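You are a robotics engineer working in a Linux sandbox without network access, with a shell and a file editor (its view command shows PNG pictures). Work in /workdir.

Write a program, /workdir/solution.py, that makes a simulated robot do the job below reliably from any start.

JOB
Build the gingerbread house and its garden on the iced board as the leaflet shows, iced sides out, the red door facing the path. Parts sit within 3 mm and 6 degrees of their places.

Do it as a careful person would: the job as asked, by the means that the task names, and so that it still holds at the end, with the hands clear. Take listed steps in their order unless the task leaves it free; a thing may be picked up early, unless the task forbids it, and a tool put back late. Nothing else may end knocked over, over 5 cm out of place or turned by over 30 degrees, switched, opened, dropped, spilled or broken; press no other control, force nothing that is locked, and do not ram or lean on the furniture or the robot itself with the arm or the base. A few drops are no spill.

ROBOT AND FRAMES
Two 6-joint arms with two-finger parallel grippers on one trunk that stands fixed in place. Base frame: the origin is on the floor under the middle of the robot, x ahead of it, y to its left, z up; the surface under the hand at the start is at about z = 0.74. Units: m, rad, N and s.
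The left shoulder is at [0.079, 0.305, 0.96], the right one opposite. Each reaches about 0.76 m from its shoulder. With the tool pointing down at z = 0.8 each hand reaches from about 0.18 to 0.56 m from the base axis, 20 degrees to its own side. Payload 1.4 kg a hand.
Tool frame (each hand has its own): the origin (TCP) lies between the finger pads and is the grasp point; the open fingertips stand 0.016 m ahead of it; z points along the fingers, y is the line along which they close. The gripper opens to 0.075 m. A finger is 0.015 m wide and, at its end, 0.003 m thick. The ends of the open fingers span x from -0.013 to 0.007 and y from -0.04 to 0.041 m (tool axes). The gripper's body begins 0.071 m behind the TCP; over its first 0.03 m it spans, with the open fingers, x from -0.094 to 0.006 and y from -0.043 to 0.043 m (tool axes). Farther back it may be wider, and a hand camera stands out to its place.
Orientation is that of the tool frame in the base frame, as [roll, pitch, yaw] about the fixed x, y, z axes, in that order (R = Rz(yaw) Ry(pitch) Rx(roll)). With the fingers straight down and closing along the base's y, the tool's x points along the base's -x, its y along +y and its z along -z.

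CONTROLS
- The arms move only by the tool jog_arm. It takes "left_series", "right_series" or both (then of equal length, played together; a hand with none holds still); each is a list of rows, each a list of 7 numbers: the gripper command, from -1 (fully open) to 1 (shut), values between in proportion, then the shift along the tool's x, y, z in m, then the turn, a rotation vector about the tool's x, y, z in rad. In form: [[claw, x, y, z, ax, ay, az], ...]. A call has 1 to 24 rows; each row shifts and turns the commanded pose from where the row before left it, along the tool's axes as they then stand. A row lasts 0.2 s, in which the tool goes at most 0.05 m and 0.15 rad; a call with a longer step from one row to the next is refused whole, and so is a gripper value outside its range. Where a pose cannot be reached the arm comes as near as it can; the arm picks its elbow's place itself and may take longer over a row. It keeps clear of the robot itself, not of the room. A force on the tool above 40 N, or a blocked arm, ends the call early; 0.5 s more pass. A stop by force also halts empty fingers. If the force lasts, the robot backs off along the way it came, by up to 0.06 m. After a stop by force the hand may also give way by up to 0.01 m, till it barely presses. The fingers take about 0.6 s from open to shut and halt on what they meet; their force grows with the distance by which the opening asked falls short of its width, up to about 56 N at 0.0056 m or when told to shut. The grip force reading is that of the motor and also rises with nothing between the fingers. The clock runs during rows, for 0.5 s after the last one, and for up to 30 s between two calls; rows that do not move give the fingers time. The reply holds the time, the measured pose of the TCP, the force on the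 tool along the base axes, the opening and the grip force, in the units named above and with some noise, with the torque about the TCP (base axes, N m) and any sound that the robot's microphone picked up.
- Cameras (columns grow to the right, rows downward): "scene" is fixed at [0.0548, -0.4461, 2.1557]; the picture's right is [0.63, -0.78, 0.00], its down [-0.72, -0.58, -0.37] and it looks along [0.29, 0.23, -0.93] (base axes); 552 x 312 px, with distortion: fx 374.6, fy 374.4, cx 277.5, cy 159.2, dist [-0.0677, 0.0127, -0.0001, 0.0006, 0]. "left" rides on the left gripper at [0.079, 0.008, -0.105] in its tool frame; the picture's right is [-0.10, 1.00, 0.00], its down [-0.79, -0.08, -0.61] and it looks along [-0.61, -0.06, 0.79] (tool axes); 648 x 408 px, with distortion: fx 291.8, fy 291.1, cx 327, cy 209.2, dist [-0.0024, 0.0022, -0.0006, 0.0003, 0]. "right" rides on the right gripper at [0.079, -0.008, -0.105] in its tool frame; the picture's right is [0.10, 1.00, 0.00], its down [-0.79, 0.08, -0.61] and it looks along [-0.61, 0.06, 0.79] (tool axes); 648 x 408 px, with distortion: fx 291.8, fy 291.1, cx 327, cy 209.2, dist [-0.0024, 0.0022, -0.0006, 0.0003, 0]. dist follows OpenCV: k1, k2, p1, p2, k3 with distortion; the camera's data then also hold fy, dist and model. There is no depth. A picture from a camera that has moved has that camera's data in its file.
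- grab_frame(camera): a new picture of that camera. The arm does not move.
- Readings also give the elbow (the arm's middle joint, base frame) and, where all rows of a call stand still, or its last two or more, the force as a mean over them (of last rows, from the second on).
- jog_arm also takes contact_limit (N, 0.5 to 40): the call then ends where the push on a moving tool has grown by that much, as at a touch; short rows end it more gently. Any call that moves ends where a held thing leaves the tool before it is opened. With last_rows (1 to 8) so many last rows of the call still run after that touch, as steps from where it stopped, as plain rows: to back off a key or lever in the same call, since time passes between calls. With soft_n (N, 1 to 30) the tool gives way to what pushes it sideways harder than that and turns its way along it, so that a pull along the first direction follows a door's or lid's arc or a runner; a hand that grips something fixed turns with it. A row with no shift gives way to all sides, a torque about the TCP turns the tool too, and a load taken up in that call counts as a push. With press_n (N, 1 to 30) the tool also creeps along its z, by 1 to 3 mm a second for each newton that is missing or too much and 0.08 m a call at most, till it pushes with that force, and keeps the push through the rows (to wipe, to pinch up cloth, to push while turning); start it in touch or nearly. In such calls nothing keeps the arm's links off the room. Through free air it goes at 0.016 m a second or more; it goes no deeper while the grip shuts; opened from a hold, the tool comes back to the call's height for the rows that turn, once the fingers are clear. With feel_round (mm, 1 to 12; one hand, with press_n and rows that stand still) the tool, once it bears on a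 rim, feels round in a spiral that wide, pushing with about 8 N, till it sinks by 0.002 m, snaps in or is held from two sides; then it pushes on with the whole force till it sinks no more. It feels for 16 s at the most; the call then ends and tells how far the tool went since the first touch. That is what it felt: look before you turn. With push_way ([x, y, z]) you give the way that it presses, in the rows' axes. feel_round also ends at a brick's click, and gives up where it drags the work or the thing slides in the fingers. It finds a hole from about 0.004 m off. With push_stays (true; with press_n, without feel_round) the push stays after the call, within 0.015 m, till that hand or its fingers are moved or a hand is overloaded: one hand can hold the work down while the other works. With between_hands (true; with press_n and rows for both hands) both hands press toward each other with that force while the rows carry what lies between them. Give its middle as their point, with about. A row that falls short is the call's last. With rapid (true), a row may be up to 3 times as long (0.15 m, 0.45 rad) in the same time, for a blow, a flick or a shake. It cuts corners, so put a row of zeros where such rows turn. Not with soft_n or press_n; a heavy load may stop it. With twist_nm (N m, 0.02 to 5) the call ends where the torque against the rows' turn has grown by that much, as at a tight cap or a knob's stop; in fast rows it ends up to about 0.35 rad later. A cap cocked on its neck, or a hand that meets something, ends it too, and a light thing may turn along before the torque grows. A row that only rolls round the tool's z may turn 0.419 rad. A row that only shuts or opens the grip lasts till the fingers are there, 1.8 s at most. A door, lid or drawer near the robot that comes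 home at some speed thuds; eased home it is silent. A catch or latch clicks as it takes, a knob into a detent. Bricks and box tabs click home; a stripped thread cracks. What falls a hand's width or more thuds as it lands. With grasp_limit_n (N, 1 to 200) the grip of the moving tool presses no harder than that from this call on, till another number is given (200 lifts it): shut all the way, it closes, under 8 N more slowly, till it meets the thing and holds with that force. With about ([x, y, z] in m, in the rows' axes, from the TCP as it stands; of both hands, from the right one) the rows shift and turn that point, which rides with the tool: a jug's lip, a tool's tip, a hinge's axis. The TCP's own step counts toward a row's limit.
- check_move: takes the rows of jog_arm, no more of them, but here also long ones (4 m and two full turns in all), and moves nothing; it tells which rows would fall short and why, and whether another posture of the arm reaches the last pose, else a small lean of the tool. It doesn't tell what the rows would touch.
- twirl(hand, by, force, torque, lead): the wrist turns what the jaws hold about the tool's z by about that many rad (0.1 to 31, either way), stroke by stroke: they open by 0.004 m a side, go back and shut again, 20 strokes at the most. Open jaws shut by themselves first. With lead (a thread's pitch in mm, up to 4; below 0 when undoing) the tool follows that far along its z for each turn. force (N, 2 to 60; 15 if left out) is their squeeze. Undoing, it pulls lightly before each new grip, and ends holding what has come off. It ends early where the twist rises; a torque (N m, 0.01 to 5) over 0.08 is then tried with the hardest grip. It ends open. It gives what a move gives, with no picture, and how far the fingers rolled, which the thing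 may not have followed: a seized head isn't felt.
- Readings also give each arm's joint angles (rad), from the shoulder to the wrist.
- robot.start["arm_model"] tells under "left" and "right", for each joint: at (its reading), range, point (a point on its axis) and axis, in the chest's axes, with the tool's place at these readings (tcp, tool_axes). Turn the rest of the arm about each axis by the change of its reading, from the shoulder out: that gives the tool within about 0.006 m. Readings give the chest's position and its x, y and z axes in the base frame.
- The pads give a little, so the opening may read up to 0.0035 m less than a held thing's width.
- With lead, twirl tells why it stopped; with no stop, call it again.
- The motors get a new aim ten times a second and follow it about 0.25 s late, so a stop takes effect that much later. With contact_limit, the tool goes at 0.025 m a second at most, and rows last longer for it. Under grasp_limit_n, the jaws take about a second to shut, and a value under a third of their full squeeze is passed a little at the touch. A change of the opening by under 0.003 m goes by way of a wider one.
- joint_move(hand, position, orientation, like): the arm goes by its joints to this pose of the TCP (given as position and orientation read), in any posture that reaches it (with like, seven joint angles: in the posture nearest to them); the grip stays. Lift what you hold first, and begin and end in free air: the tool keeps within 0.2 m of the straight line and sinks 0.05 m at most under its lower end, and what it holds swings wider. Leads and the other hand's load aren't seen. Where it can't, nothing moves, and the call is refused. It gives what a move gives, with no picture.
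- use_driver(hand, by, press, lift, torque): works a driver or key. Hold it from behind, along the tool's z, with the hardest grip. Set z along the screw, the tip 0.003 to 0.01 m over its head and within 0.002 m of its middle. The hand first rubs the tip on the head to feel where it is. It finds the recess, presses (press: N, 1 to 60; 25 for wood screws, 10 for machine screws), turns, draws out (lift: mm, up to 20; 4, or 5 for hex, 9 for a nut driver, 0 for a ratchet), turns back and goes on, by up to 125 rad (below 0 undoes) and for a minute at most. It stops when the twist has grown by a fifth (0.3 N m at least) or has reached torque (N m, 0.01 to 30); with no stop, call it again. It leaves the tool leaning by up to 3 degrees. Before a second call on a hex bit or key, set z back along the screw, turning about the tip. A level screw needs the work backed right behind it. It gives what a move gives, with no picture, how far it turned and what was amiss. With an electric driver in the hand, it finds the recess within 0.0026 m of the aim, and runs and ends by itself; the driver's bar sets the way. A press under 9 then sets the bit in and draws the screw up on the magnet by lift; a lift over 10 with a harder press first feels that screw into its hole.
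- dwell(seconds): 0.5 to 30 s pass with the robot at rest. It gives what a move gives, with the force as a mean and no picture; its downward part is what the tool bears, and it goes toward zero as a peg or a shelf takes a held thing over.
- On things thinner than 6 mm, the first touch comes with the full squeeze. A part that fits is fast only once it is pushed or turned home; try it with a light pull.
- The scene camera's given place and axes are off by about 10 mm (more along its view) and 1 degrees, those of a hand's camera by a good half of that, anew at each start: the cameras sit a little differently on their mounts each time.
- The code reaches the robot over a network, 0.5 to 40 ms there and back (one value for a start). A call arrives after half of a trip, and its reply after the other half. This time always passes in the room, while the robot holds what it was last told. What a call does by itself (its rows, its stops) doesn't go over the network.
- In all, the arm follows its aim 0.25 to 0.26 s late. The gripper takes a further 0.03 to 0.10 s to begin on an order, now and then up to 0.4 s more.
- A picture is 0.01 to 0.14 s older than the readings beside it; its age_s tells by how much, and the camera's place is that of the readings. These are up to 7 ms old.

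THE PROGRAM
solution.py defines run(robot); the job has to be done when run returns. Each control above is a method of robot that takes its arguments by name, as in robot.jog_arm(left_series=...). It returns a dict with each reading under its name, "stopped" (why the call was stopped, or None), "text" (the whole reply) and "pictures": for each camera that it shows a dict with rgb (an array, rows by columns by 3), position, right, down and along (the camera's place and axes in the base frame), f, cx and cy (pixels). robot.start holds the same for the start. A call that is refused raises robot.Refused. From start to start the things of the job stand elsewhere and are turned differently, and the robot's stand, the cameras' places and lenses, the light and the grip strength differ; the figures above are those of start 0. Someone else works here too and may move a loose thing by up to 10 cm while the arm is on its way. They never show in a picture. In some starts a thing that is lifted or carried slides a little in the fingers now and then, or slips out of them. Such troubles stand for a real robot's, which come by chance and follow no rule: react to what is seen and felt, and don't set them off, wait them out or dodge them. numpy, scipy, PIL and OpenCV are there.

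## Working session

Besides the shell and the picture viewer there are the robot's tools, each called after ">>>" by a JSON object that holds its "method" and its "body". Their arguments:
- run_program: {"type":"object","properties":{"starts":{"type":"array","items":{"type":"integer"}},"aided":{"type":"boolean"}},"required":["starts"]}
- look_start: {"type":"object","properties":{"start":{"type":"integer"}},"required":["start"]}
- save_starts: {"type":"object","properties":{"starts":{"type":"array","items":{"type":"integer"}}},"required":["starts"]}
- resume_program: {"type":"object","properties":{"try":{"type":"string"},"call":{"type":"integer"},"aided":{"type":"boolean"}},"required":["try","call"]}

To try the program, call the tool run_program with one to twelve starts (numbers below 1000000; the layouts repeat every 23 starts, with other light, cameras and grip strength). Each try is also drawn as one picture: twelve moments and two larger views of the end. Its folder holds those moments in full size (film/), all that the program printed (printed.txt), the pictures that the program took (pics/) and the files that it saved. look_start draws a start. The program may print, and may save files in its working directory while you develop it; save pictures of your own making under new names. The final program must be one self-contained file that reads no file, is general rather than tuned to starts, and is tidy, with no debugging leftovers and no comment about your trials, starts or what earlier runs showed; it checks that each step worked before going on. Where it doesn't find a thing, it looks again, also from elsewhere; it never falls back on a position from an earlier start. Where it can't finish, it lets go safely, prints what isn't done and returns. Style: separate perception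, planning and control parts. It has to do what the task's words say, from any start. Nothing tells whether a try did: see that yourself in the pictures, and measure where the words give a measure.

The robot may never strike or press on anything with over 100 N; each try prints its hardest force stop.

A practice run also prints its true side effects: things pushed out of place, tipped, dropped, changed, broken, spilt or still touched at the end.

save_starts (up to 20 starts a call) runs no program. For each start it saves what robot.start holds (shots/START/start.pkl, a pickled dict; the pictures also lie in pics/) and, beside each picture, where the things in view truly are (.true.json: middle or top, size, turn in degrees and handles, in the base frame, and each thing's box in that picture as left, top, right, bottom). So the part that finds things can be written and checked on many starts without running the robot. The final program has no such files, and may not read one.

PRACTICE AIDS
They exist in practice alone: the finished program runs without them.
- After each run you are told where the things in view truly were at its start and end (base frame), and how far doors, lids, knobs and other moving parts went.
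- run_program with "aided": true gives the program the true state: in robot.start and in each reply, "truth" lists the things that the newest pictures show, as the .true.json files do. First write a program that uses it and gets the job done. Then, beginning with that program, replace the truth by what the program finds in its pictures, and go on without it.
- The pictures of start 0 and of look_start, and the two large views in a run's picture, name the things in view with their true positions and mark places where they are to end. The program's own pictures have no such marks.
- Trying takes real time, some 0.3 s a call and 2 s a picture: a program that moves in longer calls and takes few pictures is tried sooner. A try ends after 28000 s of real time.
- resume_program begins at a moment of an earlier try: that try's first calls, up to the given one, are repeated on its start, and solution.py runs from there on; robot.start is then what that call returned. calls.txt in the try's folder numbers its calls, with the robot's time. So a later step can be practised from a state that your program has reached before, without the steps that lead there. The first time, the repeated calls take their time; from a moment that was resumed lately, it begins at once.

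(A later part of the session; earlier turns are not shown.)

View /workdir/tmp/a.png

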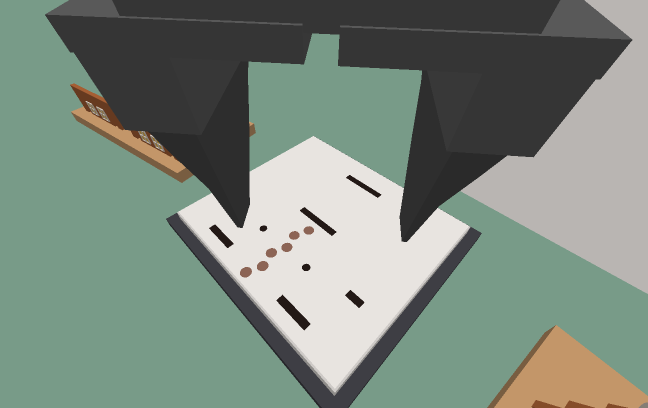

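```bash
cd /workdir; ls; wc -l src/*.py dev/*.py; cat src/10_geometry.py src/20_shape.py
```

```text
dev
pics
runs
shots
solution.py
src
start0
tmp
   146 src/10_geometry.py
   194 src/20_shape.py
   262 src/30_kit.py
   464 src/40_vision.py
   191 src/50_arm.py
    96 src/55_world.py
   211 src/60_plan.py
    98 src/62_paths.py
    91 src/70_motion.py
    55 src/80_task.py
    89 dev/base.py
    30 dev/bot.py
     9 dev/build.py
    83 dev/eng.py
    25 dev/ex1.py
    52 dev/ex2.py
    70 dev/ex3.py
    14 dev/ex4.py
    70 dev/hooks.py
    33 dev/kit0.py
    99 dev/kit1.py
    14 dev/layouts.py
    22 dev/lib.py
    19 dev/plot.py
    12 dev/view.py
    35 dev/x1.py
  2484 total
import contextlib
import copy
import heapq
import itertools

import cv2
import numpy as np
from scipy.spatial.transform import Rotation

# ============================================================================
# Geometry
# ============================================================================

MM = 1e-3
DEG = np.pi / 180
TABLE_Z = 0.74


def rot(vector):
    """Rotation matrix of a rotation vector."""
    return cv2.Rodrigues(np.asarray(vector, float))[0]


def rot_vector(matrix):
    return Rotation.from_matrix(matrix).as_rotvec()


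def frame(position=(0, 0, 0), rotation=None):
    pose = np.eye(4)
    pose[:3, 3] = position
    if rotation is not None:
        pose[:3, :3] = rotation
    return pose


def shift(x=0.0, y=0.0, z=0.0):
    return frame((x, y, z))


def turn(x=0.0, y=0.0, z=0.0):
    return frame(rotation=rot((x, y, z)))


def shifts(vectors):
    """A stack of poses that only shift."""
    poses = np.tile(np.eye(4), np.shape(vectors)[:-1] + (1, 1))
    poses[..., :3, 3] = vectors
    return poses


def turns(axis, angles):
    """A stack of poses that only turn, about axis 0, 1 or 2."""
    poses = np.tile(np.eye(4), np.shape(angles) + (1, 1))
    i, j = (axis + 1) % 3, (axis + 2) % 3
    poses[..., i, i] = poses[..., j, j] = np.cos(angles)
    poses[..., j, i] = np.sin(angles)
    poses[..., i, j] = -poses[..., j, i]
    return poses


def inverse(pose):
    return np.linalg.inv(pose)


def apply(pose, points):
    return np.asarray(points) @ pose[:3, :3].T + pose[:3, 3]


def nudge(step):
    """Pose of a six-vector: shift, then rotation vector."""
    return frame(step[:3], rot(step[3:]))


def offset(a, b):
    """Six-vector that leads from pose a to pose b, in the axes of a."""
    step = inverse(a) @ b
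    return np.r_[step[:3, 3], rot_vector(step[:3, :3])]


def between(a, b, count):
    """Poses in even steps from a to b, without a itself."""
    step = offset(a, b)
    return np.array([a @ nudge(step * k / count) for k in range(1, count + 1)])


def orthonormal(matrix):
    u, _, vt = np.linalg.svd(matrix)
    return u @ vt


def heading(pose):
    return np.arctan2(pose[1, 0], pose[0, 0])


def norm(vector):
    return float(np.linalg.norm(vector))



class Boxes:
    """Oriented boxes; leading axes of the poses stand for alternatives."""

    def __init__(self, poses, halves):
        self.poses, self.halves = poses, halves

    def at(self, poses):
        return Boxes(np.asarray(poses)[..., None, :, :] @ self.poses, self.halves)

    @staticmethod
    def join(parts):
        return Boxes(np.concatenate([part.poses for part in parts], axis=-3),
                     np.concatenate([part.halves for part in parts]))

    def gap(self, fixed, horizon=0.04):
        """For each alternative, a lower bound on its distance from the fixed boxes."""
        poses = self.poses.reshape(-1, len(self.halves), 4, 4)
        into = inverse(fixed.poses)
        gaps = np.full(len(poses), horizon)
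        for first in range(0, len(poses), 200):
            part = poses[first:first + 200]
            centres = (part[..., 3] @ into[:, :3].reshape(-1, 4).T).reshape(part.shape[:2] + (-1, 3))
            outside = np.maximum(np.abs(centres) - fixed.halves, 0)
            reach = (np.linalg.norm(self.halves, axis=1) + horizon)[:, None]
            case, own, other = np.nonzero(np.einsum("...i,...i", outside, outside) < reach ** 2)
            np.minimum.at(gaps, first + case, separation(
                centres[case, own, other], into[other, :3, :3] @ part[case, own, :3, :3],
                self.halves[own], fixed.halves[other], horizon))
        return gaps.reshape(self.poses.shape[:-3])


def separation(centres, axes, halves, fixed_halves, horizon):
    """Widest gap along any separating axis, between boxes and boxes at the origin."""
    sizes = np.abs(axes)
    gaps = np.maximum(
        np.abs(centres) - fixed_halves - np.einsum("nij,nj->ni", sizes, halves),
        np.abs(np.einsum("nij,ni->nj", axes, centres)) - halves
        - np.einsum("nij,ni->nj", sizes, fixed_halves)).max(axis=1, initial=-1)
    near = gaps < horizon
    axes = axes[near]
    ways = np.cross(np.eye(3)[None, :, None], axes.transpose(0, 2, 1)[:, None]).reshape(-1, 9, 3)
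    ways /= np.maximum(np.linalg.norm(ways, axis=2, keepdims=True), 1e-9)
    skew = (np.abs(ways @ centres[near, :, None]) - np.abs(ways) @ fixed_halves[near, :, None]
            - np.abs(ways @ axes) @ halves[near, :, None])
    skew[np.abs(ways).sum(axis=2) < 0.5] = -1
    gaps[near] = np.maximum(gaps[near], skew[..., 0].max(axis=1, initial=-1))
    return gaps

# ============================================================================
# Shapes: faceted models, given in millimetres
# ============================================================================

PAINT = {  # colour under full light, RGB
    "dough": (165, 95, 52), "icing": (215, 202, 190), "red": (165, 38, 34),
    "green": (66, 112, 52), "yellow": (205, 155, 48), "blue": (85, 125, 170),
    "pane": (228, 175, 55), "snow": (232, 228, 224), "hole": (35, 25, 22),
    "button": (140, 100, 85), "slate": (62, 62, 68), "wood": (195, 150, 105),
    "metal": (72, 72, 72), "table": (120, 155, 136), "hidden": (90, 90, 90)}


def rectangle(x0, y0, x1, y1):
    return np.array([(x0, y0), (x1, y0), (x1, y1), (x0, y1)], float)


def arc(x, y, rx, ry=None, start=0, stop=360, count=10):
    closed = stop - start == 360
    angle = np.linspace(start, stop, count, endpoint=not closed) * DEG
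    return np.c_[x + rx * np.cos(angle), y + (ry or rx) * np.sin(angle)]


def ribbon(line, width):
    """Outline of a stroke along a polyline."""
    line = np.asarray(line, float)
    steps = np.diff(line, axis=0)
    steps /= np.linalg.norm(steps, axis=1, keepdims=True)
    along = (np.r_[steps[:1], steps] + np.r_[steps, steps[-1:]]) / 2
    along /= np.sum(along ** 2, axis=1, keepdims=True)
    side = along[:, ::-1] * (width / 2, -width / 2)
    return np.r_[line + side, (line - side)[::-1]]


def mirrored(half):
    """Full outline from its right half, listed from bottom to top."""
    half = np.asarray(half, float)
    return np.r_[half, (half[half[:, 0] > 0] * (-1, 1))[::-1]]


def anticlockwise(loop):
    loop = np.asarray(loop, float)
    ahead = np.roll(loop, -1, axis=0)
    area = np.sum(loop[:, 0] * ahead[:, 1] - loop[:, 1] * ahead[:, 0])
    return loop if area > 0 else loop[::-1]


def inset(loop, by):
    loop = anticlockwise(loop)
    return ribbon(np.r_[loop[-1:], loop, loop[:1]], 2 * by)[-2:len(loop) + 2:-1]


def cut(polygon, level, sign):
    """The part of a polygon whose last coordinate lies to one side of a level."""
    kept = []
    for a, b in zip(polygon, np.roll(polygon, -1, axis=0)):
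        over_a, over_b = sign * (a[-1] - level), sign * (b[-1] - level)
        if over_a >= 0:
            kept.append(a)
        if over_a * over_b < 0:
            kept.append(a + (b - a) * over_a / (over_a - over_b))
    return np.array(kept)


class Shape:
    """Flat faces for drawing, and convex blocks for keeping clear."""

    def __init__(self):
        self.faces = []
        self.blocks = []
        self.loops = []

    def face(self, loops, paint):
        """A face; its first loop runs anticlockwise seen from outside."""
        self.faces.append(([np.asarray(loop, float) * MM for loop in loops], paint))

    def loft(self, rings, paint, caps=True):
        """Skin over rings of points; paint may depend on ring and corner."""
        for level, (low, high) in enumerate(zip(rings, rings[1:])):
            for i in range(len(low)):
                j = (i + 1) % len(low)
                colour = paint(level, i) if callable(paint) else paint
                self.face([[low[i], low[j], high[j], high[i]]], colour)
        if caps:
            colour = paint(0, 0) if callable(paint) else paint
            self.face([rings[0][::-1]], colour)
            self.face([rings[-1]], colour)

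    def box(self, low, high, paint, solid=True):
        outline = rectangle(low[0], low[1], high[0], high[1])
        self.loft([lying(outline, low[2]), lying(outline, high[2])], paint)
        if solid:
            self.block(low, high)

    def block(self, low, high, lean=0.0):
        """A box to keep clear of, leaning about the y axis."""
        low, high = np.array(low) * MM, np.array(high) * MM
        self.blocks.append((turn(y=lean) @ frame((low + high) / 2), (high - low) / 2))

    def panel(self, outline, holes=()):
        """A biscuit that stands in the x-z plane; its iced side faces -y."""
        self.loops = loops = [anticlockwise(outline)] + [anticlockwise(h)[::-1] for h in holes]
        for loop in loops:
            self.loft([standing(loop, THICK / 2), standing(loop, -THICK / 2)], "dough", caps=False)
        self.face([standing(loop, -THICK / 2) for loop in loops], "dough")
        self.face([standing(loop, THICK / 2)[::-1] for loop in loops], "dough")

    def ice(self, outline, paint, height=0.4):
        """A flat patch of icing on a biscuit."""
        self.face([standing(anticlockwise(outline), -THICK / 2 - height)], paint)

    def pipe(self, line, width, height, paint="icing"):
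        """A raised line of icing on a biscuit."""
        count = len(line)
        foot = standing(ribbon(line, width), -THICK / 2)
        crest = standing(ribbon(line, 0.55 * width), -THICK / 2 - height)
        rings = [(foot[-1 - i], crest[-1 - i], crest[i], foot[i]) for i in range(count)]
        for near, far in zip(rings, rings[1:]):
            for i in range(3):
                self.face([[near[i], near[i + 1], far[i + 1], far[i]]], paint)

    def sweet(self, x, z, paint, radius, height):
        """A round sweet on a biscuit."""
        self.loft([standing(arc(x, z, r * radius, count=8), -THICK / 2 - h * height)
                   for r, h in ((1.03, 0), (0.9, 0.55), (0.5, 0.95))], paint)

    def candy(self, centres, sides, radius, phase):
        """A red and white twisted rod along a line in the x-z plane."""
        angle = np.linspace(0, 2 * np.pi, 13)
        steps = np.linalg.norm(np.diff(centres, axis=0), axis=1)
        grid = []
        for centre, side, run in zip(centres, sides, np.r_[0, np.cumsum(steps)]):
            ring = np.outer(np.cos(angle), side) + np.outer(np.sin(angle), (0, 1, 0))
            grid.append(np.c_[centre + 1.012 * radius * ring, (run + phase) / STRIPE - 2 * angle / np.pi])
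        for low, high in zip(grid, grid[1:]):
            for i in range(12):
                quad = np.array([low[i], low[i + 1], high[i + 1], high[i]])
                for band in range(int(np.floor(quad[:, 3].min())), int(np.ceil(quad[:, 3].max()))):
                    strip = cut(cut(quad, band, 1), band + 1, -1)
                    if len(strip) > 2:
                        self.face([strip[:, :3]], "red" if band % 2 else "icing")
        self.face([grid[0][:0:-1, :3]], "icing")
        self.face([grid[-1][1:, :3]], "icing")

    def finish(self):
        """Pack the faces into arrays."""
        starts, ends, owners, normals, centres = [], [], [], [], []
        for index, (loops, _) in enumerate(self.faces):
            for loop in loops:
                starts.append(loop)
                ends.append(np.roll(loop, -1, axis=0))
                owners.append(np.full(len(loop), index))
            normal = np.cross(loops[0], np.roll(loops[0], -1, axis=0)).sum(axis=0)
            normals.append(normal / (norm(normal) + 1e-15))
            centres.append(loops[0].mean(axis=0))
        self.starts, self.ends = np.concatenate(starts), np.concatenate(ends)
        self.owners = np.concatenate(owners)
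        self.normals, self.centres = np.array(normals), np.array(centres)
        self.boxes = Boxes(*map(np.array, zip(*self.blocks)))
        self.paints = np.array([list(PAINT).index(paint) for _, paint in self.faces])
        return self


def lying(outline, z):
    return np.c_[outline, np.full(len(outline), float(z))]


def standing(outline, y):
    return np.c_[outline[:, 0], np.full(len(outline), float(y)), outline[:, 1]]


class Body:
    """A thing in a tree of poses."""

    def __init__(self, name, shape=None, parent=None, local=None):
        self.name, self.shape, self.parent = name, shape, parent
        self.local = np.eye(4) if local is None else local

    @property
    def pose(self):
        return self.local if self.parent is None else self.parent.pose @ self.local

    def rides_on(self, other):
        return self is other or (self.parent is not None and self.parent.rides_on(other))

    def move(self, step):
        self.local = self.local @ nudge(step)

    def attach(self, parent):
        """Hang the body on another parent without moving it."""
        pose = self.pose
        self.parent = parent
        self.local = pose if parent is None else inverse(parent.pose) @ pose
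```

```bash
cd /workdir; cat src/30_kit.py
```

```text
# ============================================================================
# The kit: its pieces, their places in the racks and on the board
# ============================================================================
# A piece stands in its x-z plane with its iced side towards -y. The board's and
# the racks' frames lie in the middle of their tops, x to the right, y away.

THICK = 6.7
STRIPE = 9.19
TENON = 11.3
APEX = 107.8
SWEET = (2.37, 2.2)
BOARD_Z, RACK_Z = 0.765, 0.758


def slab(shape, x0, z0, x1, z1, lean=0.0):
    shape.block((x0, -THICK / 2, z0), (x1, THICK / 2, z1), lean * DEG)


def gable_shape(door):
    def on_slope(run, rise):
        return (run + rise) * 0.5 ** 0.5, APEX + (rise - run) * 0.5 ** 0.5

    shape = Shape()
    shape.panel(mirrored([
        (25, -TENON), (25, 0), (57.8, 0), (57.8, APEX - 57.8), (47.1, APEX - 47.1), (47.1, 28.8),
        (37.5, 28.8), (37.5, APEX - 37.5), on_slope(37.15, 0), on_slope(37.15, 6), on_slope(35.9, 11.5),
        on_slope(25.3, 11.5), on_slope(24.05, 6), on_slope(24.05, 0), (0, APEX)]))
    shape.pipe([(-31.4, 69.3), (0, 100.5), (31.4, 69.3)], 1.6, 1.6)
    if door:
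        doorway = np.r_[[(13, 0)], arc(0, 29.9, 13, None, 0, 180, 9), [(-13, 0)]]
        shape.ice(doorway, "red")
        shape.pipe(doorway, 2.1, 1.6)
        shape.pipe(arc(0, 68.35, 9.05, None, 0, 359.9, 13), 3.2, 1.9, "green")
        for k, paint in enumerate(("red", "green", "yellow", "red")):
            for side in (-1, 1):
                shape.sweet(side * 23.5, 10 + 11.9 * k, paint, *SWEET)
        shape.sweet(7.05, 19.3, "yellow", 2, 2.2)
    else:
        shape.ice(arc(0, 48.05, 16.1, count=18), "pane")
        for line in (arc(0, 48.05, 16.1, None, 0, 359.9, 19),
                     [(-16.1, 48.05), (16.1, 48.05)], [(0, 31.95), (0, 64.15)]):
            shape.pipe(line, 2.1, 1.6)
        for k in range(-2, 3):
            shape.sweet(12.1 * k, 13.7, "icing", *SWEET)
    slab(shape, -57.8, 0, 57.8, 28.8)
    slab(shape, -37.5, 28.8, 37.5, APEX - 37.5)
    peak = APEX * 0.5 ** 0.5
    slab(shape, -peak, peak - 53, 53 - peak, peak, 45)
    slab(shape, 24 - peak, peak, 37.2 - peak, peak + 11.5, 45)
    slab(shape, peak - 37.2, peak, peak - 24, peak + 11.5, -45)
    slab(shape, -57.8, 28.8, -47.1, 60)
    slab(shape, 47.1, 28.8, 57.8, 60)
    slab(shape, -25, -TENON, 25, 0)
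    return shape.finish()


def wall_shape():
    shape = Shape()
    shape.panel(mirrored([(35.6, 0), (35.6, 31.5), (44.9, 31.5), (44.9, 0), (55.9, 0), (55.9, 58)]))
    for x in (-16.15, 16.15):
        shape.ice(rectangle(x - 8.9, 18.2, x + 8.9, 37.8), "pane")
        for k in (-1, 0, 1):
            shape.pipe([(x + 8.9 * k, 17.5), (x + 8.9 * k, 38.5)], 2.1, 1.6)
            shape.pipe([(x - 9.6, 28 + 9.8 * k), (x + 9.6, 28 + 9.8 * k)], 2.1, 1.6)
    slab(shape, -55.9, 0, 55.9, 58)
    return shape.finish()


def roof_shape():
    shape = Shape()
    shape.panel(rectangle(-62, 0, 62, 88), [rectangle(35.2 * k, 49.2, 45.3 * k, 65.6) for k in (-1, 1)])
    for z, paint, count in ((79.7, "green", 6), (62.55, "red", 3), (44.5, "yellow", 6),
                            (29.6, "green", 6), (15.2, "red", 6)):
        for x in 19.16 * (np.arange(count) - (count - 1) / 2):
            shape.pipe(arc(x, z, 9.85, 10.0, 180, 360, 7), 1.6, 1.6)
            shape.sweet(x, z - 2.2, paint, *SWEET)
    slab(shape, -62, 0, 62, 88)
    return shape.finish()


def tree_shape(crown, paint, sweets, sweet_paints):
    shape = Shape()
    height = crown[-1][1]
    shape.panel(mirrored([(8, -TENON), (8, 0)] + crown[:-1] + [(1.45, height)]))
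    shape.ice(inset(mirrored(crown[:-1] + [(0, height + 2.4)]), 1.6), paint)
    for (x, z), sweet_paint in zip(sweets, itertools.cycle(sweet_paints)):
        shape.sweet(x, z, sweet_paint, *SWEET)
    for (wide, low), (_, high) in zip(crown[::2], crown[1::2]):
        slab(shape, -wide, low, wide, (low + high) / 2)
        slab(shape, -0.7 * wide, (low + high) / 2, 0.7 * wide, high)
    slab(shape, -8, -TENON, 8, 0)
    return shape.finish()


def fence_shape():
    shape = Shape()
    shape.panel(mirrored([(18, -TENON), (18, 0), (30, 0), (30, 24.6), (22.5, 32.35),
                          (15, 24.6), (7.5, 32.35), (0, 24.6)]))
    for z in (8.7, 19.8):
        shape.pipe([(-27.2, z), (27.2, z)], 1.6, 1.6)
    for k in (-3, -1, 1, 3):
        shape.pipe([(7.55 * k, 3.7), (7.55 * k, 28.5)], 2.1, 1.6)
    slab(shape, -30, 0, 30, 32.4)
    slab(shape, -18, -TENON, 18, 0)
    return shape.finish()


def cane_shape():
    shape = Shape()
    angle = np.r_[0, np.linspace(0, np.pi, 9), np.pi]
    sides = np.c_[np.cos(angle), 0 * angle, -np.sin(angle)]
    hubs = np.c_[np.full(11, 10.06), np.zeros(11), np.r_[-12, np.full(9, 52.1), 50.2]]
    shape.candy(hubs - 10.06 * sides, sides, 3.85, 16.3)
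    shape.block((-3.9, -3.9, -12), (3.9, 3.9, 50))
    shape.block((-3.9, -3.9, 50), (24, 3.9, 66))
    return shape.finish()


def stick_shape():
    shape = Shape()
    shape.candy(np.array([(-60, 0, 0), (60, 0, 0)]), [(0, 0, -1)] * 2, 5.4, 17.2)
    shape.block((-60, -5.4, -5.4), (60, 5.4, 5.4))
    return shape.finish()


def board_shape():
    shape = Shape()
    shape.box((-137, -122, -25), (137, 122, -13), "slate")
    shape.loft([lying(rectangle(i - 125, i - 110, 125 - i, 110 - i), z)
                for i, z in ((0, -13), (0, -1.55), (1.55, 0))], "snow")
    shape.block((-125, -110, -13), (125, 110, 0))
    slots = [(0, -4.7, 25.8), (0, 75.8, 25.8)]
    for side in (-1, 1):
        slots += [(88.6 * side, -45, 8.5), (58.25 * side, -92.3, 18.6)]
        shape.face([lying(arc(34.25 * side, -54.05, 4.2, count=14), 0.05)], "hole")
    for x, y, half in slots:
        shape.face([lying(rectangle(x - half, y - 3.85, x + half, y + 3.85), 0.05)], "hole")
    for k in range(6):
        shape.face([lying(arc(3 * (-1) ** k, -21 - 15.57 * k, 5.8, count=14), 0.4)], "button")
    return shape.finish()


def rack_shape(half_length):
    shape = Shape()
    shape.box((-half_length, -75, -18), (half_length, 75, 0), "wood")
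    return shape.finish()


def leaflet_shape():
    shape = Shape()
    shape.box((-200, -1, 0), (200, 1, 286), "snow", solid=False)
    shape.block((-210, -5, 0), (210, 40, 296))
    return shape.finish()


def at(x, y, z=0.0, yaw=0.0):
    return shift(x * MM, y * MM, z * MM) @ turn(z=yaw * DEG)


def roof_place(side):
    return at(0, 35.55, APEX, 90 * side) @ turn(x=-45 * DEG) @ at(0, -THICK / 2, -88)


SHAPES = {
    "door gable": gable_shape(True), "window gable": gable_shape(False),
    "wall": wall_shape(), "roof": roof_shape(), "stick": stick_shape(),
    "cane": cane_shape(), "fence": fence_shape(),
    "tall tree": tree_shape(
        [(26.4, 0), (10.3, 29.1), (20.1, 29.1), (6, 54.1), (13.2, 54.1), (0, 78.4)], "green",
        [(0, 60.5), (5.8, 40.8), (-6.7, 36), (0, 23.5), (10.6, 11.6), (-11.9, 9.5)], ("yellow", "red")),
    "small tree": tree_shape(
        [(20.7, 0), (8.3, 21.4), (15.9, 21.4), (4.9, 40), (10.4, 40), (0, 57.8)], "icing",
        [(0, 45.3), (4.7, 30.9), (-5.4, 27.3), (0, 18.2), (8.5, 9.3), (-9.7, 7.5)], ("blue",))}

RACKS = {
    "panel rack": [
        ("door gable", at(-71.4, 54.2, 0.5)), ("window gable", at(71.4, 54.2, 0.5)),
        ("roof", at(-71.4, 0, -11.5)), ("roof", at(71.4, 0, -11.5)),
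        ("wall", at(-71.4, -54.2, -12)), ("wall", at(71.4, -54.2, -12))],
    "garden rack": [
        ("tall tree", at(-77.5, 2.3)), ("small tree", at(-3.5, 2.3)),
        ("fence", at(-79.8, -51.8, 0.5)), ("fence", at(-1.4, -51.8, 0.5)),
        ("cane", at(52.7, -52, -1.3) @ turn(y=0.05)), ("cane", at(62.7, 2, -1.3) @ turn(y=0.05)),
        ("stick", at(0, 52.4, 13.6))]}


class Place:
    """Where a piece goes on the board, and the straight way by which it gets there."""

    def __init__(self, name, kind, pose, way=(0, 0, 1), depth=TENON):
        self.name, self.kind, self.pose = name, kind, pose
        self.way, self.depth = np.array(way) / norm(way), depth * MM
        self.piece = None

    def poses(self):
        """All poses of the piece that look alike."""
        if self.kind != "stick":
            return self.pose[None]
        return np.array([self.pose @ turn(z=flip) @ turn(x=roll * DEG)
                         for flip in (0, np.pi) for roll in range(0, 360, 15)])


def leaflet_steps():
    return [
        Place("back gable", "window gable", at(0, 75.8, 0, 180)),
        Place("front gable", "door gable", at(0, -4.7)),
        Place("left wall", "wall", at(-42.25, 35.55, 0, -90), depth=71),
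        Place("right wall", "wall", at(42.25, 35.55, 0, 90), depth=71),
        Place("left roof", "roof", roof_place(-1), (-1, 0, 1)),
        Place("right roof", "roof", roof_place(1), (1, 0, 1)),
        Place("ridge", "stick", at(0, 35.55, 117, 90), depth=3),
        Place("left cane", "cane", at(-34.25, -54.05, 0, 180)),
        Place("right cane", "cane", at(34.25, -54.05)),
        Place("left tree", "tall tree", at(-88.6, -45)),
        Place("right tree", "small tree", at(88.6, -45)),
        Place("left fence", "fence", at(-58.25, -92.3)),
        Place("right fence", "fence", at(58.25, -92.3))]


def finger_shape(side):
    """A finger in the tool's axes; the inside of its tip lies at y = 0."""
    shape = Shape()
    z = np.array([-43.4, -31.4, -13.3, 16.0])
    front, back = np.full(4, 7.0), np.array([-68.2, -51.1, -35.5, -7.2])
    inner, outer = (16 - z) * 0.057, np.array([20.7, 15.9, 8.05, 2.45])
    a, b, c, d = (np.c_[x, side * y, z] for x, y in
                  ((front, inner), (front, outer), (back, outer), (back, inner)))
    faces = [np.r_[b, a[::-1]], np.r_[a, d[::-1]], [a[-1], b[-1], c[-1], d[-1]]]
    faces += [[p[i], p[i + 1], q[i + 1], q[i]] for p, q in ((c, b), (d, c)) for i in range(3)]
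    for face in faces:
        shape.face([np.array(face)[::side]], "metal")

    def span(x0, x1, y0, y1, z0, z1):
        return (x0, min(side * y0, side * y1), z0), (x1, max(side * y0, side * y1), z1)

    shape.box(*span(-94, 8, 1, 27, -69, -42.5), "hidden")
    shape.box(*span(-94, 8, -34, 28, -77, -68), "hidden", solid=False)
    shape.block(*span(-7, 7, 0, 5, 2, 16))
    shape.block(*span(-20, 7, 1, 8.5, -14, 2))
    shape.block(*span(-35, 7, 2, 14, -28, -14))
    shape.block(*span(-52, 7, 2, 20, -43, -28))
    shape.block(*span(-17, -3, 0.5, 8, -35, 6.5), 44 * DEG)
    shape.block(*span(-13, 3, 2, 20, -85, -35), 48 * DEG)
    return shape.finish()


def palm_shape():
    """The gripper's body, its motor and its camera."""
    shape = Shape()
    shape.box((-94, -48, -101), (7, 48, -75), "hidden")
    shape.box((-75, -31, -205), (-13, 31, -101), "hidden")
    shape.box((-13, -14, -135), (68, 14, -105), "hidden")
    shape.box((68, -22, -132), (100, 22, -98), "hidden")
    return shape.finish()


def hidden_box(low, high):
    shape = Shape()
    shape.box(low, high, "hidden")
    return shape.finish()
```

```bash
cd /workdir; cat src/40_vision.py
```

```text
# ============================================================================
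# Perception: draw the model, and move it until its edges meet the picture's
# ============================================================================

NEAR = 0.01
HIDDEN = list(PAINT).index("hidden")
TABLE = list(PAINT).index("table")
COLOURS = np.array(list(PAINT.values()), np.float32)


def spread(counts):
    """For runs of the given lengths: each item's run, and its place in it."""
    run = np.repeat(np.arange(len(counts)), counts)
    return run, np.arange(len(run)) - (np.cumsum(counts) - counts)[run]


def clip_near(starts, ends, owners):
    """Cut the faces' edges off at the camera's near plane."""
    keep = (starts[:, 2] > NEAR) | (ends[:, 2] > NEAR)
    starts, ends, owners = starts[keep], ends[keep], owners[keep]
    swap = (starts[:, 2] <= NEAR)[:, None]
    starts, ends = np.where(swap, ends, starts), np.where(swap, starts, ends)
    cut = np.flatnonzero(ends[:, 2] <= NEAR)
    if len(cut) == 0:
        return starts, ends, owners
    a, b = starts[cut], ends[cut]
    ends[cut] = a + (b - a) * ((NEAR - a[:, 2]) / (b[:, 2] - a[:, 2]))[:, None]
    anchor = np.zeros((owners.max() + 1, 3))
    anchor[owners[cut]] = ends[cut]
    return np.r_[starts, ends[cut]], np.r_[ends, anchor[owners[cut]]], np.r_[owners, owners[cut]]


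def rasterise(starts, ends, owners, planes, lens, size):
    """Index of the nearest face at each pixel; face 0 is the backdrop."""
    width, height = size
    starts, ends, owners = clip_near(starts, ends, owners)
    a, b = (p[:, :2] / p[:, 2:] * lens[:2] + lens[2:] for p in (starts, ends))
    top = np.clip(np.ceil(np.minimum(a[:, 1], b[:, 1])), 0, height).astype(int)
    bottom = np.clip(np.ceil(np.maximum(a[:, 1], b[:, 1])), 0, height).astype(int)
    edge, step = spread(bottom - top)
    row, a, b = top[edge] + step, a[edge], b[edge]
    cross = a[:, 0] + (row - a[:, 1]) / (b[:, 1] - a[:, 1]) * (b[:, 0] - a[:, 0])
    column = np.clip(np.ceil(cross), 0, width).astype(np.int64)
    order = np.sort((owners[edge].astype(np.int64) << 24) | (row << 12) | column)
    face, row, left = order[::2] >> 24, (order[::2] >> 12) & 4095, order[::2] & 4095
    length = (order[1::2] & 4095) - left
    plane = planes[face]
    nearness = (plane[:, 0] * (left - lens[2]) / lens[0]
                + plane[:, 1] * (row - lens[3]) / lens[1] + plane[:, 2])
    first = ((np.clip(nearness, 0, 200) * 2 ** 30).astype(np.int64) << 16) | face
    slope = (np.clip(plane[:, 0] / lens[0], -200, 200) * 2 ** 30).astype(np.int64) << 16
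    before = np.cumsum(length) - length
    count = np.arange(length.sum())
    keys = np.repeat(first - slope * before, length) + np.repeat(slope, length) * count
    buffer = np.zeros(width * height, np.int64)
    np.maximum.at(buffer, np.repeat(row * width + left - before, length) + count, keys)
    return (buffer & 65535).astype(np.int32).reshape(height, width)


def scaled_lens(lens, scale):
    return np.r_[lens[:2] * scale, (lens[2:] + 0.5) * scale - 0.5]


class Drawing:
    """The bodies as a camera would see them, drawn at twice the resolution."""

    def __init__(self, view, shrink):
        to_camera = inverse(view.camera.pose)
        self.lens = scaled_lens(view.lens, 1 / shrink)
        self.size = (view.size[0] // shrink, view.size[1] // shrink)
        up = to_camera[:3, 2]
        planes = [[up / (up @ apply(to_camera, (0, 0, TABLE_Z)))]]
        paints, bodies, rises = [[TABLE]], [[-1]], [[1.0]]
        starts, ends, owners, total = [], [], [], 1
        for index, body in enumerate(view.bodies):
            shape, pose = body.shape, to_camera @ body.pose
            normals = shape.normals @ pose[:3, :3].T
            reach = np.sum(normals * apply(pose, shape.centres), axis=1)
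            shown = (reach < -1e-5)[shape.owners]
            starts.append(apply(pose, shape.starts[shown]))
            ends.append(apply(pose, shape.ends[shown]))
            owners.append(shape.owners[shown] + total)
            planes.append(normals / np.minimum(reach, -1e-5)[:, None])
            paints.append(shape.paints)
            bodies.append(np.full(len(reach), index))
            rises.append(normals @ up)
            total += len(reach)
        self.planes, self.paints, self.bodies, self.rises = map(
            np.concatenate, (planes, paints, bodies, rises))
        self.faces = rasterise(
            *map(np.concatenate, (starts, ends, owners)), self.planes,
            scaled_lens(self.lens, 2), (2 * self.size[0], 2 * self.size[1]))

    def paint(self, photo, learn):
        """Colour the faces; with learn, as their insides look in the photo."""
        light = np.interp(self.rises, (-1, 0, 1), (0.35, 0.62, 1.0))
        colours = COLOURS[self.paints] * light[:, None]
        if learn:
            faces = self.faces.astype(np.float32)
            kernel = np.ones((7, 7), np.uint8)
            inside = (cv2.erode(faces, kernel) == cv2.dilate(faces, kernel))[::2, ::2]
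            face, seen = self.faces[::2, ::2][inside], photo[inside]
            area = np.bincount(face, minlength=len(colours))[:, None]
            sums = np.stack([np.bincount(face, seen[:, c], len(colours)) for c in range(3)], 1)
            weight = np.sqrt(area) * (self.paints != HIDDEN)[:, None]
            gain = (((sums / np.maximum(area, 1) * weight).sum(axis=0) + 1)
                    / ((colours * weight).sum(axis=0) + 1))
            colours = colours * np.clip(gain, 0.5, 1.6)
            trust = np.where(np.abs(sums - area * colours).max(axis=1, keepdims=True)
                             < 90 * area, 1.0, 0.0)
            colours = (sums * trust + 4 * colours) / (area * trust + 4)
        picture = colours.astype(np.float32)[self.faces]
        return cv2.resize(picture, self.size, interpolation=cv2.INTER_AREA)

    def nearest_face(self, pixels, normals):
        """The face in front at each edge pixel, and its point in the camera's axes."""
        rays = np.c_[(pixels - self.lens[2:]) / self.lens[:2], np.ones(len(pixels))]
        best, face = np.full(len(pixels), 0.2), np.zeros(len(pixels), int)
        for side in (-1.0, 0.0, 1.0):
            fine = np.rint((pixels + side * normals) * 2 + 0.5).astype(int)
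            here = self.faces[fine[:, 1], fine[:, 0]]
            nearness = np.sum(self.planes[here] * (rays + np.c_[
                side * normals / self.lens[:2], np.zeros(len(pixels))]), axis=1)
            closer = (nearness > best) & (here > 0)
            best, face = np.where(closer, nearness, best), np.where(closer, here, face)
        return face, rays / best[:, None]


class View:
    """A picture freed of distortion, with its camera and the bodies it may show."""

    def __init__(self, picture, camera, bodies):
        self.camera, self.bodies = camera, list(bodies)
        self.lens = np.array([picture["f"], picture.get("fy", picture["f"]),
                              picture["cx"], picture["cy"]], float)
        fx, fy, cx, cy = self.lens
        matrix = np.array([[fx, 0, cx], [0, fy, cy], [0, 0, 1]])
        rgb = np.asarray(picture["rgb"], np.float32)
        self.size = (rgb.shape[1], rgb.shape[0])
        maps = cv2.initUndistortRectifyMap(
            matrix, np.asarray(picture.get("dist", np.zeros(5)), float), None, matrix,
            self.size, cv2.CV_32FC1)
        self.photo = cv2.remap(rgb, *maps, cv2.INTER_CUBIC, borderMode=cv2.BORDER_REPLICATE)

    def but(self, **changes):
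        view = copy.copy(self)
        vars(view).update(changes)
        return view

    def shrunk(self, shrink):
        size = (self.size[0] // shrink, self.size[1] // shrink)
        return cv2.resize(self.photo[:size[1] * shrink, :size[0] * shrink], size,
                          interpolation=cv2.INTER_AREA)

    def project(self, points):
        seen = apply(inverse(self.camera.pose), points)
        return seen[..., :2] / np.maximum(seen[..., 2:], NEAR) * self.lens[:2] + self.lens[2:]


def edge_pixels(picture, allowed):
    """Ridge pixels of the colour gradient, thinned out, with their normals."""
    gx, gy = (cv2.Sobel(picture, cv2.CV_32F, dx, 1 - dx, scale=0.125) for dx in (1, 0))
    xx, xy, yy = (cv2.transform(g, np.ones((1, 3))) for g in (gx * gx, gx * gy, gy * gy))
    strength = np.sqrt(xx + yy)
    rows, columns = np.nonzero((strength > 7) & allowed)
    xx, xy, yy = (cv2.blur(g, (3, 3))[rows, columns] for g in (xx, xy, yy))
    angle = 0.5 * np.arctan2(2 * xy, xx - yy)
    normals = np.c_[np.cos(angle), np.sin(angle)]
    dx, dy = np.rint(normals).astype(int).T
    here = strength[rows, columns]
    keep = ((here >= strength[rows + dy, columns + dx]) & (here > strength[rows - dy, columns - dx])
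            & (np.hypot(xx - yy, 2 * xy) > 0.6 * (xx + yy)))
    rows, columns, normals = rows[keep], columns[keep], normals[keep]
    pick = np.unique((rows // 3) * 1000 + columns // 3, return_index=True)[1]
    return np.c_[columns[pick], rows[pick]].astype(float), normals[pick]


def slopes(picture, pixels, normals, reach):
    """Colour gradient along each normal, in steps of half a pixel."""
    along = np.arange(-2 * reach - 1, 2 * reach + 2) / 2
    total = 0
    for side in (-0.8, 0.8):
        base = pixels + side * normals[:, ::-1] * (1, -1)
        grid = (base[:, None] + along[None, :, None] * normals[:, None]).astype(np.float32)
        total = total + cv2.remap(picture, grid, None, cv2.INTER_LINEAR,
                                  borderMode=cv2.BORDER_REPLICATE)
    return (total[:, 2:] - total[:, :-2]) / 2


class Edges:
    """Model edges in one view, each with its likeness to the photo along its normal."""

    WINDOW = 3

    def __init__(self, view, wanted, shrink, reach=0, learn=False):
        drawing, photo = Drawing(view, shrink), view.shrunk(shrink) if reach else None
        model = cv2.GaussianBlur(drawing.paint(photo, learn), (0, 0), 0.9)
        is_wanted = np.array([body in wanted for body in view.bodies] + [False])
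        coarse = drawing.faces[::2, ::2]
        allowed = cv2.dilate(is_wanted[drawing.bodies][coarse].astype(np.uint8), np.ones((3, 3))) > 0
        allowed &= cv2.dilate((drawing.paints == HIDDEN)[coarse].astype(np.uint8), np.ones((7, 7))) == 0
        allowed[:4], allowed[-4:], allowed[:, :4], allowed[:, -4:] = False, False, False, False
        pixels, normals = edge_pixels(model, allowed)
        face, points = drawing.nearest_face(pixels, normals)
        keep = is_wanted[drawing.bodies[face]]
        self.view, self.shrink, self.reach, self.lens = view, shrink, reach, drawing.lens
        self.pixels, self.normals, self.points = pixels[keep], normals[keep], points[keep]
        self.bodies = drawing.bodies[face[keep]]
        self.likeness = np.zeros((0, 4 * reach + 1))
        if len(self.pixels) and reach:
            self.likeness = self.compare(model, cv2.GaussianBlur(photo, (0, 0), 0.6))

    def compare(self, model, photo):
        pattern = slopes(model, self.pixels, self.normals, self.WINDOW)
        seen = slopes(photo, self.pixels, self.normals, self.WINDOW + self.reach)
        taper = np.hanning(pattern.shape[1] + 4)[2:-2].astype(np.float32)
        windows = np.lib.stride_tricks.sliding_window_view
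        product = np.einsum("nsck,nkc->ns", windows(seen, len(taper), axis=1),
                            pattern * taper[:, None])
        own = (np.sum(pattern ** 2, axis=2) @ taper)[:, None]
        other = windows(np.sum(seen ** 2, axis=2), len(taper), axis=1) @ taper
        return product / np.sqrt(own * (other + 0.06 * own + 20) + 1e-6)

    def pull(self, pose):
        """Shift of each edge along its normal, if it were nudged along with this frame."""
        x, y, z = self.points.T
        nx, ny = (self.normals * self.lens[:2]).T
        to_frame = inverse(pose) @ self.view.camera.pose
        force = np.c_[nx / z, ny / z, -(nx * x + ny * y) / z ** 2] @ to_frame[:3, :3].T
        return np.c_[force, np.cross(apply(to_frame, self.points), force)]

    def jacobian(self, free):
        """Shift of each edge along its normal for a nudge of each free body."""
        columns = []
        for body in free:
            carried = np.array([other.rides_on(body) for other in self.view.bodies], float)
            sign = carried[self.bodies] - self.view.camera.rides_on(body)
            columns.append(self.pull(body.pose) * sign[:, None])
        return np.hstack(columns)

    def information(self, bodies, pose):
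        """What the edges of these bodies tell about a nudge of them all."""
        rows = (self.pull(pose) * np.sqrt(self.worth())[:, None])[self.of(bodies)]
        return rows.T @ rows

    def of(self, bodies):
        return np.array([body in bodies for body in self.view.bodies])[self.bodies]

    def worth(self):
        """Each edge's weight; the many edges of one body share their errors."""
        return 2.0 / (1 + np.bincount(self.bodies)[self.bodies] / 40)

    def found(self):
        middle = 2 * self.reach
        return self.likeness[:, middle - 2:middle + 3].max(axis=1) > 0.7


class Belief:
    """The joint uncertainty of all that is estimated; each thing holds its own mean."""

    def __init__(self):
        self.slots = {}
        self.covariance = np.zeros((0, 0))

    def rows(self, things):
        return np.concatenate([self.slots[thing] for thing in things])

    def about(self, things):
        rows = self.rows(things)
        return self.covariance[np.ix_(rows, rows)]

    def doubt(self, thing, sigma):
        """Forget what was learnt of a thing and give it this uncertainty."""
        if thing not in self.slots:
            self.slots[thing] = len(self.covariance) + np.arange(len(sigma))
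            self.covariance = np.pad(self.covariance, (0, len(sigma)))
        self.covariance[self.slots[thing]] = self.covariance[:, self.slots[thing]] = 0
        self.loosen(thing, sigma)

    def loosen(self, thing, sigma):
        rows = self.slots[thing]
        self.covariance[rows, rows] += np.square(sigma)

    def predict(self, thing, sources, gain, noise):
        """The thing's error becomes gain times its sources' errors, plus noise."""
        rows, origin = self.slots[thing], self.rows(sources)
        self.covariance[rows] = gain @ self.covariance[origin]
        self.covariance[:, rows] = self.covariance[:, origin] @ gain.T
        self.covariance[np.ix_(rows, rows)] += noise

    def update(self, things, step, covariance):
        """Some things were measured; all that is tied to them follows."""
        before = self.about(things)
        gain = np.linalg.solve(before, self.covariance[self.rows(things)]).T
        after = self.covariance - gain @ (before - covariance) @ gain.T
        self.covariance = (after + after.T) / 2
        for thing, rows in self.slots.items():
            thing.move(gain[rows] @ step)


def best_guess(merit, jacobian, centre, covariance, reach):
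    """Among draws from the prior, the nudge that puts most edges on their like."""
    rng = np.random.default_rng(0)
    root = np.linalg.cholesky(covariance)
    root = root @ np.linalg.svd(jacobian @ root, full_matrices=False)[2][:7].T
    soft = cv2.GaussianBlur(cv2.dilate(merit.astype(np.float32), np.ones((1, 3))), (9, 1), 1.6)
    soft = np.pad(soft - 0.7 * soft.mean(axis=1, keepdims=True), ((0, 0), (1, 1)))
    rows = np.arange(len(merit))[:, None]
    best = np.zeros(root.shape[1])
    for scale in (1.0, 1.0, 1.0, 0.5, 0.3, 0.15):
        draws = best + scale * rng.standard_normal((300, len(best)))
        draws[0] = best
        moves = (jacobian @ centre)[:, None] + (jacobian @ root) @ draws.T
        index = np.clip(np.rint(2 * (moves + reach)).astype(int) + 1, 0, soft.shape[1] - 1)
        best = draws[np.argmax(soft[rows, index].sum(axis=0) - 0.5 * np.sum(draws ** 2, axis=1))]
    return centre + root @ best


def solve_step(edge_sets, free, centre, covariance, search):
    """One nudge of all free bodies; returns it with its covariance."""
    information = np.linalg.inv(covariance)
    jacobian = np.vstack([edges.jacobian(free) for edges in edge_sets])
    likeness = np.vstack([edges.likeness for edges in edge_sets])
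    worth = np.concatenate([edges.worth() for edges in edge_sets])
    if len(likeness) < 5:
        return centre, covariance
    reach = edge_sets[0].reach
    merit = np.clip(likeness, 0, 1) ** 3
    step = best_guess(merit, jacobian, centre, covariance, reach) if search else 0 * centre
    before, here, after = likeness[:, :-2], likeness[:, 1:-1], likeness[:, 2:]
    peak = np.where((here > before) & (here >= after) & (here > 0.5), merit[:, 1:-1], 0)
    place = (np.arange(1, likeness.shape[1] - 1) - 2 * reach
             + 0.5 * (after - before) / np.maximum(2 * here - before - after, 1e-6)) / 2
    rows = np.arange(len(likeness))
    for width in (3.0, 2.2, 1.6, 1.2, 1.0, 0.8, 0.8):
        miss = place - (jacobian @ step)[:, None]
        weights = peak / (1 + (miss / width) ** 2) ** 2
        choice = weights.argmax(axis=1)
        weight = weights[rows, choice] * worth
        hessian = information + (jacobian * weight[:, None]).T @ jacobian
        step = np.linalg.solve(hessian, information @ centre
                               + jacobian.T @ (weight * np.where(weight > 0, place[rows, choice], 0)))
    return step, np.linalg.inv(hessian)


def uncertain(belief, views, wanted):
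    """The estimated bodies on which the wanted ones' places in the views depend."""
    ends = list(wanted) + [view.camera for view in views]
    return [thing for thing in belief.slots if any(end.rides_on(thing) for end in ends)]


# Stages of a fit: shrink factor, reach in pixels, search, learn the colours.
ROUGH = ((4, 12, True, False), (2, 6, False, False), (1, 4, False, True), (1, 3, False, True))
NORMAL = ((2, 8, True, False), (1, 4, False, True), (1, 3, False, True))
FINE = ((1, 6, True, True), (1, 3, False, True))


class Fit:
    """The poses at which the wanted bodies match all the views; accept() adopts them."""

    def __init__(self, belief, views, wanted, stages=NORMAL):
        self.belief, self.views = belief, views
        self.free = uncertain(belief, views, wanted)
        means = [body.local for body in self.free]
        for shrink, reach, search, learn in stages:
            self.edges = [Edges(view, wanted, shrink, reach, learn) for view in views]
            centre = np.concatenate([offset(b.local, mean) for b, mean in zip(self.free, means)])
            step, self.covariance = solve_step(
                self.edges, self.free, centre, belief.about(self.free), search)
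            for body, part in zip(self.free, step.reshape(-1, 6)):
                body.move(part)
        self.step = np.concatenate([offset(mean, b.local) for b, mean in zip(self.free, means)])
        for body, mean in zip(self.free, means):
            body.local = mean

    def accept(self):
        self.belief.update(self.free, self.step, self.covariance)

    def agreement(self, bodies):
        """Number of the bodies' edges in sight, and the share of them that was found."""
        found = np.concatenate([edges.found()[edges.of(bodies)] for edges in self.edges])
        return len(found), found.sum() / max(len(found), 1)


class Ground:
    """A view spread out over the table, for finding things that lie anywhere on it."""

    LOW, HIGH = np.array([0.1, -0.8]), np.array([0.95, 0.8])

    def __init__(self, view, cell):
        self.view, self.cell = view, cell
        grid = self.grid(self.LOW, self.HIGH)
        pixels = view.project(grid).astype(np.float32)
        free = (Drawing(view, 1).faces[::2, ::2] == 0).astype(np.uint8)
        self.valid = cv2.remap(cv2.erode(free, np.ones((5, 5))), pixels, None,
                               cv2.INTER_NEAREST).astype(np.float32)
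        colours = self.features(view.photo, pixels)
        greens = colours[(self.valid > 0) & (colours[..., 0] < -0.12)]
        table = np.median(greens, axis=0) if len(greens) else 0
        self.colours = (colours - table).astype(np.float32) * self.valid[..., None]

    def grid(self, low, high):
        x, y = np.meshgrid(*(np.arange(a, b, self.cell) for a, b in zip(low, high)))
        return np.stack([x, y, np.full(x.shape, TABLE_Z + 0.015)], axis=-1)

    @staticmethod
    def features(picture, pixels):
        flat = cv2.remap(picture, pixels, None, cv2.INTER_LINEAR, borderMode=cv2.BORDER_REPLICATE)
        red, green, blue = np.moveaxis(np.log(cv2.GaussianBlur(flat, (0, 0), 1.0).clip(0) + 25), -1, 0)
        return np.stack([red - green, blue - green, 0.2 * (red + green)], axis=-1)

    def likeness(self, body, members, radius):
        """For each cell, how like the body in its present turn the things there are."""
        middle, eye = body.pose[:3, 3], self.view.camera.pose[:3, 3]
        along = (middle - eye) / norm(middle - eye)
        right = np.cross(along, (0.01, 0, 1))
        right /= norm(right)
        camera = Body("", local=frame(eye, np.c_[right, np.cross(along, right), along]))
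        focus = 45 * norm(middle - eye) / radius
        view = self.view.but(camera=camera, bodies=members, size=(128, 128),
                             lens=np.array([focus, focus, 64, 64]))
        drawing = Drawing(view, 1)
        half = int(radius / self.cell)
        pixels = view.project(self.grid(middle[:2] - half * self.cell,
                                        middle[:2] + (half + 0.5) * self.cell)).astype(np.float32)
        pattern = self.features(drawing.paint(None, False), pixels)
        pattern -= self.features(np.tile(COLOURS[TABLE], (2, 2, 1)), pixels)
        shape = cv2.remap((drawing.faces[::2, ::2] > 0).astype(np.uint8), pixels, None, cv2.INTER_NEAREST)
        mask = cv2.dilate(shape, np.ones((9, 9))).astype(np.float32)

        def overlap(field, kernel):
            return cv2.filter2D(field, -1, kernel.astype(np.float32), borderType=cv2.BORDER_CONSTANT)

        own = np.sum(pattern ** 2, axis=2)
        product = sum(overlap(self.colours[..., c], pattern[..., c]) for c in range(3))
        return 2 * product / (overlap(np.sum(self.colours ** 2, axis=2), mask)
                              + 0.8 * overlap(self.valid, own) + 0.2 * own.sum() + 1e-6)

    def peaks(self, body, members, radius, yaws, count, within=np.inf):
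        """The likeliest poses of the body, turned by one of the yaws and shifted."""
        home, scores = body.local, []
        for yaw in yaws:
            body.local = frame(home[:3, 3], rot((0, 0, yaw)) @ home[:3, :3])
            scores.append(self.likeness(body, members, radius))
        body.local = home
        cells = self.grid(self.LOW, self.HIGH)[..., :2]
        best = np.where(np.linalg.norm(cells - home[:2, 3], axis=2) < within, np.max(scores, axis=0), 0)
        found = []
        for _ in range(count):
            cell = np.unravel_index(best.argmax(), best.shape)
            yaw = yaws[np.argmax([score[cell] for score in scores])]
            found.append((best[cell], frame(np.r_[cells[cell], home[2, 3]], rot((0, 0, yaw)) @ home[:3, :3])))
            best[np.linalg.norm(cells - cells[cell], axis=2) < 0.6 * radius] = 0
        return found

    def candidates(self, body, members, radius, yaws):
        """Search all the table, then again near each find, from where it looks different."""
        home, found = body.local, []
        for _, pose in self.peaks(body, members, radius, yaws[::2], 3):
            body.local = frame(pose[:3, 3], home[:3, :3])
            found += self.peaks(body, members, radius, yaws, 1, 0.6 * radius)
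        body.local = home
        return sorted(found, key=lambda find: -find[0])
```

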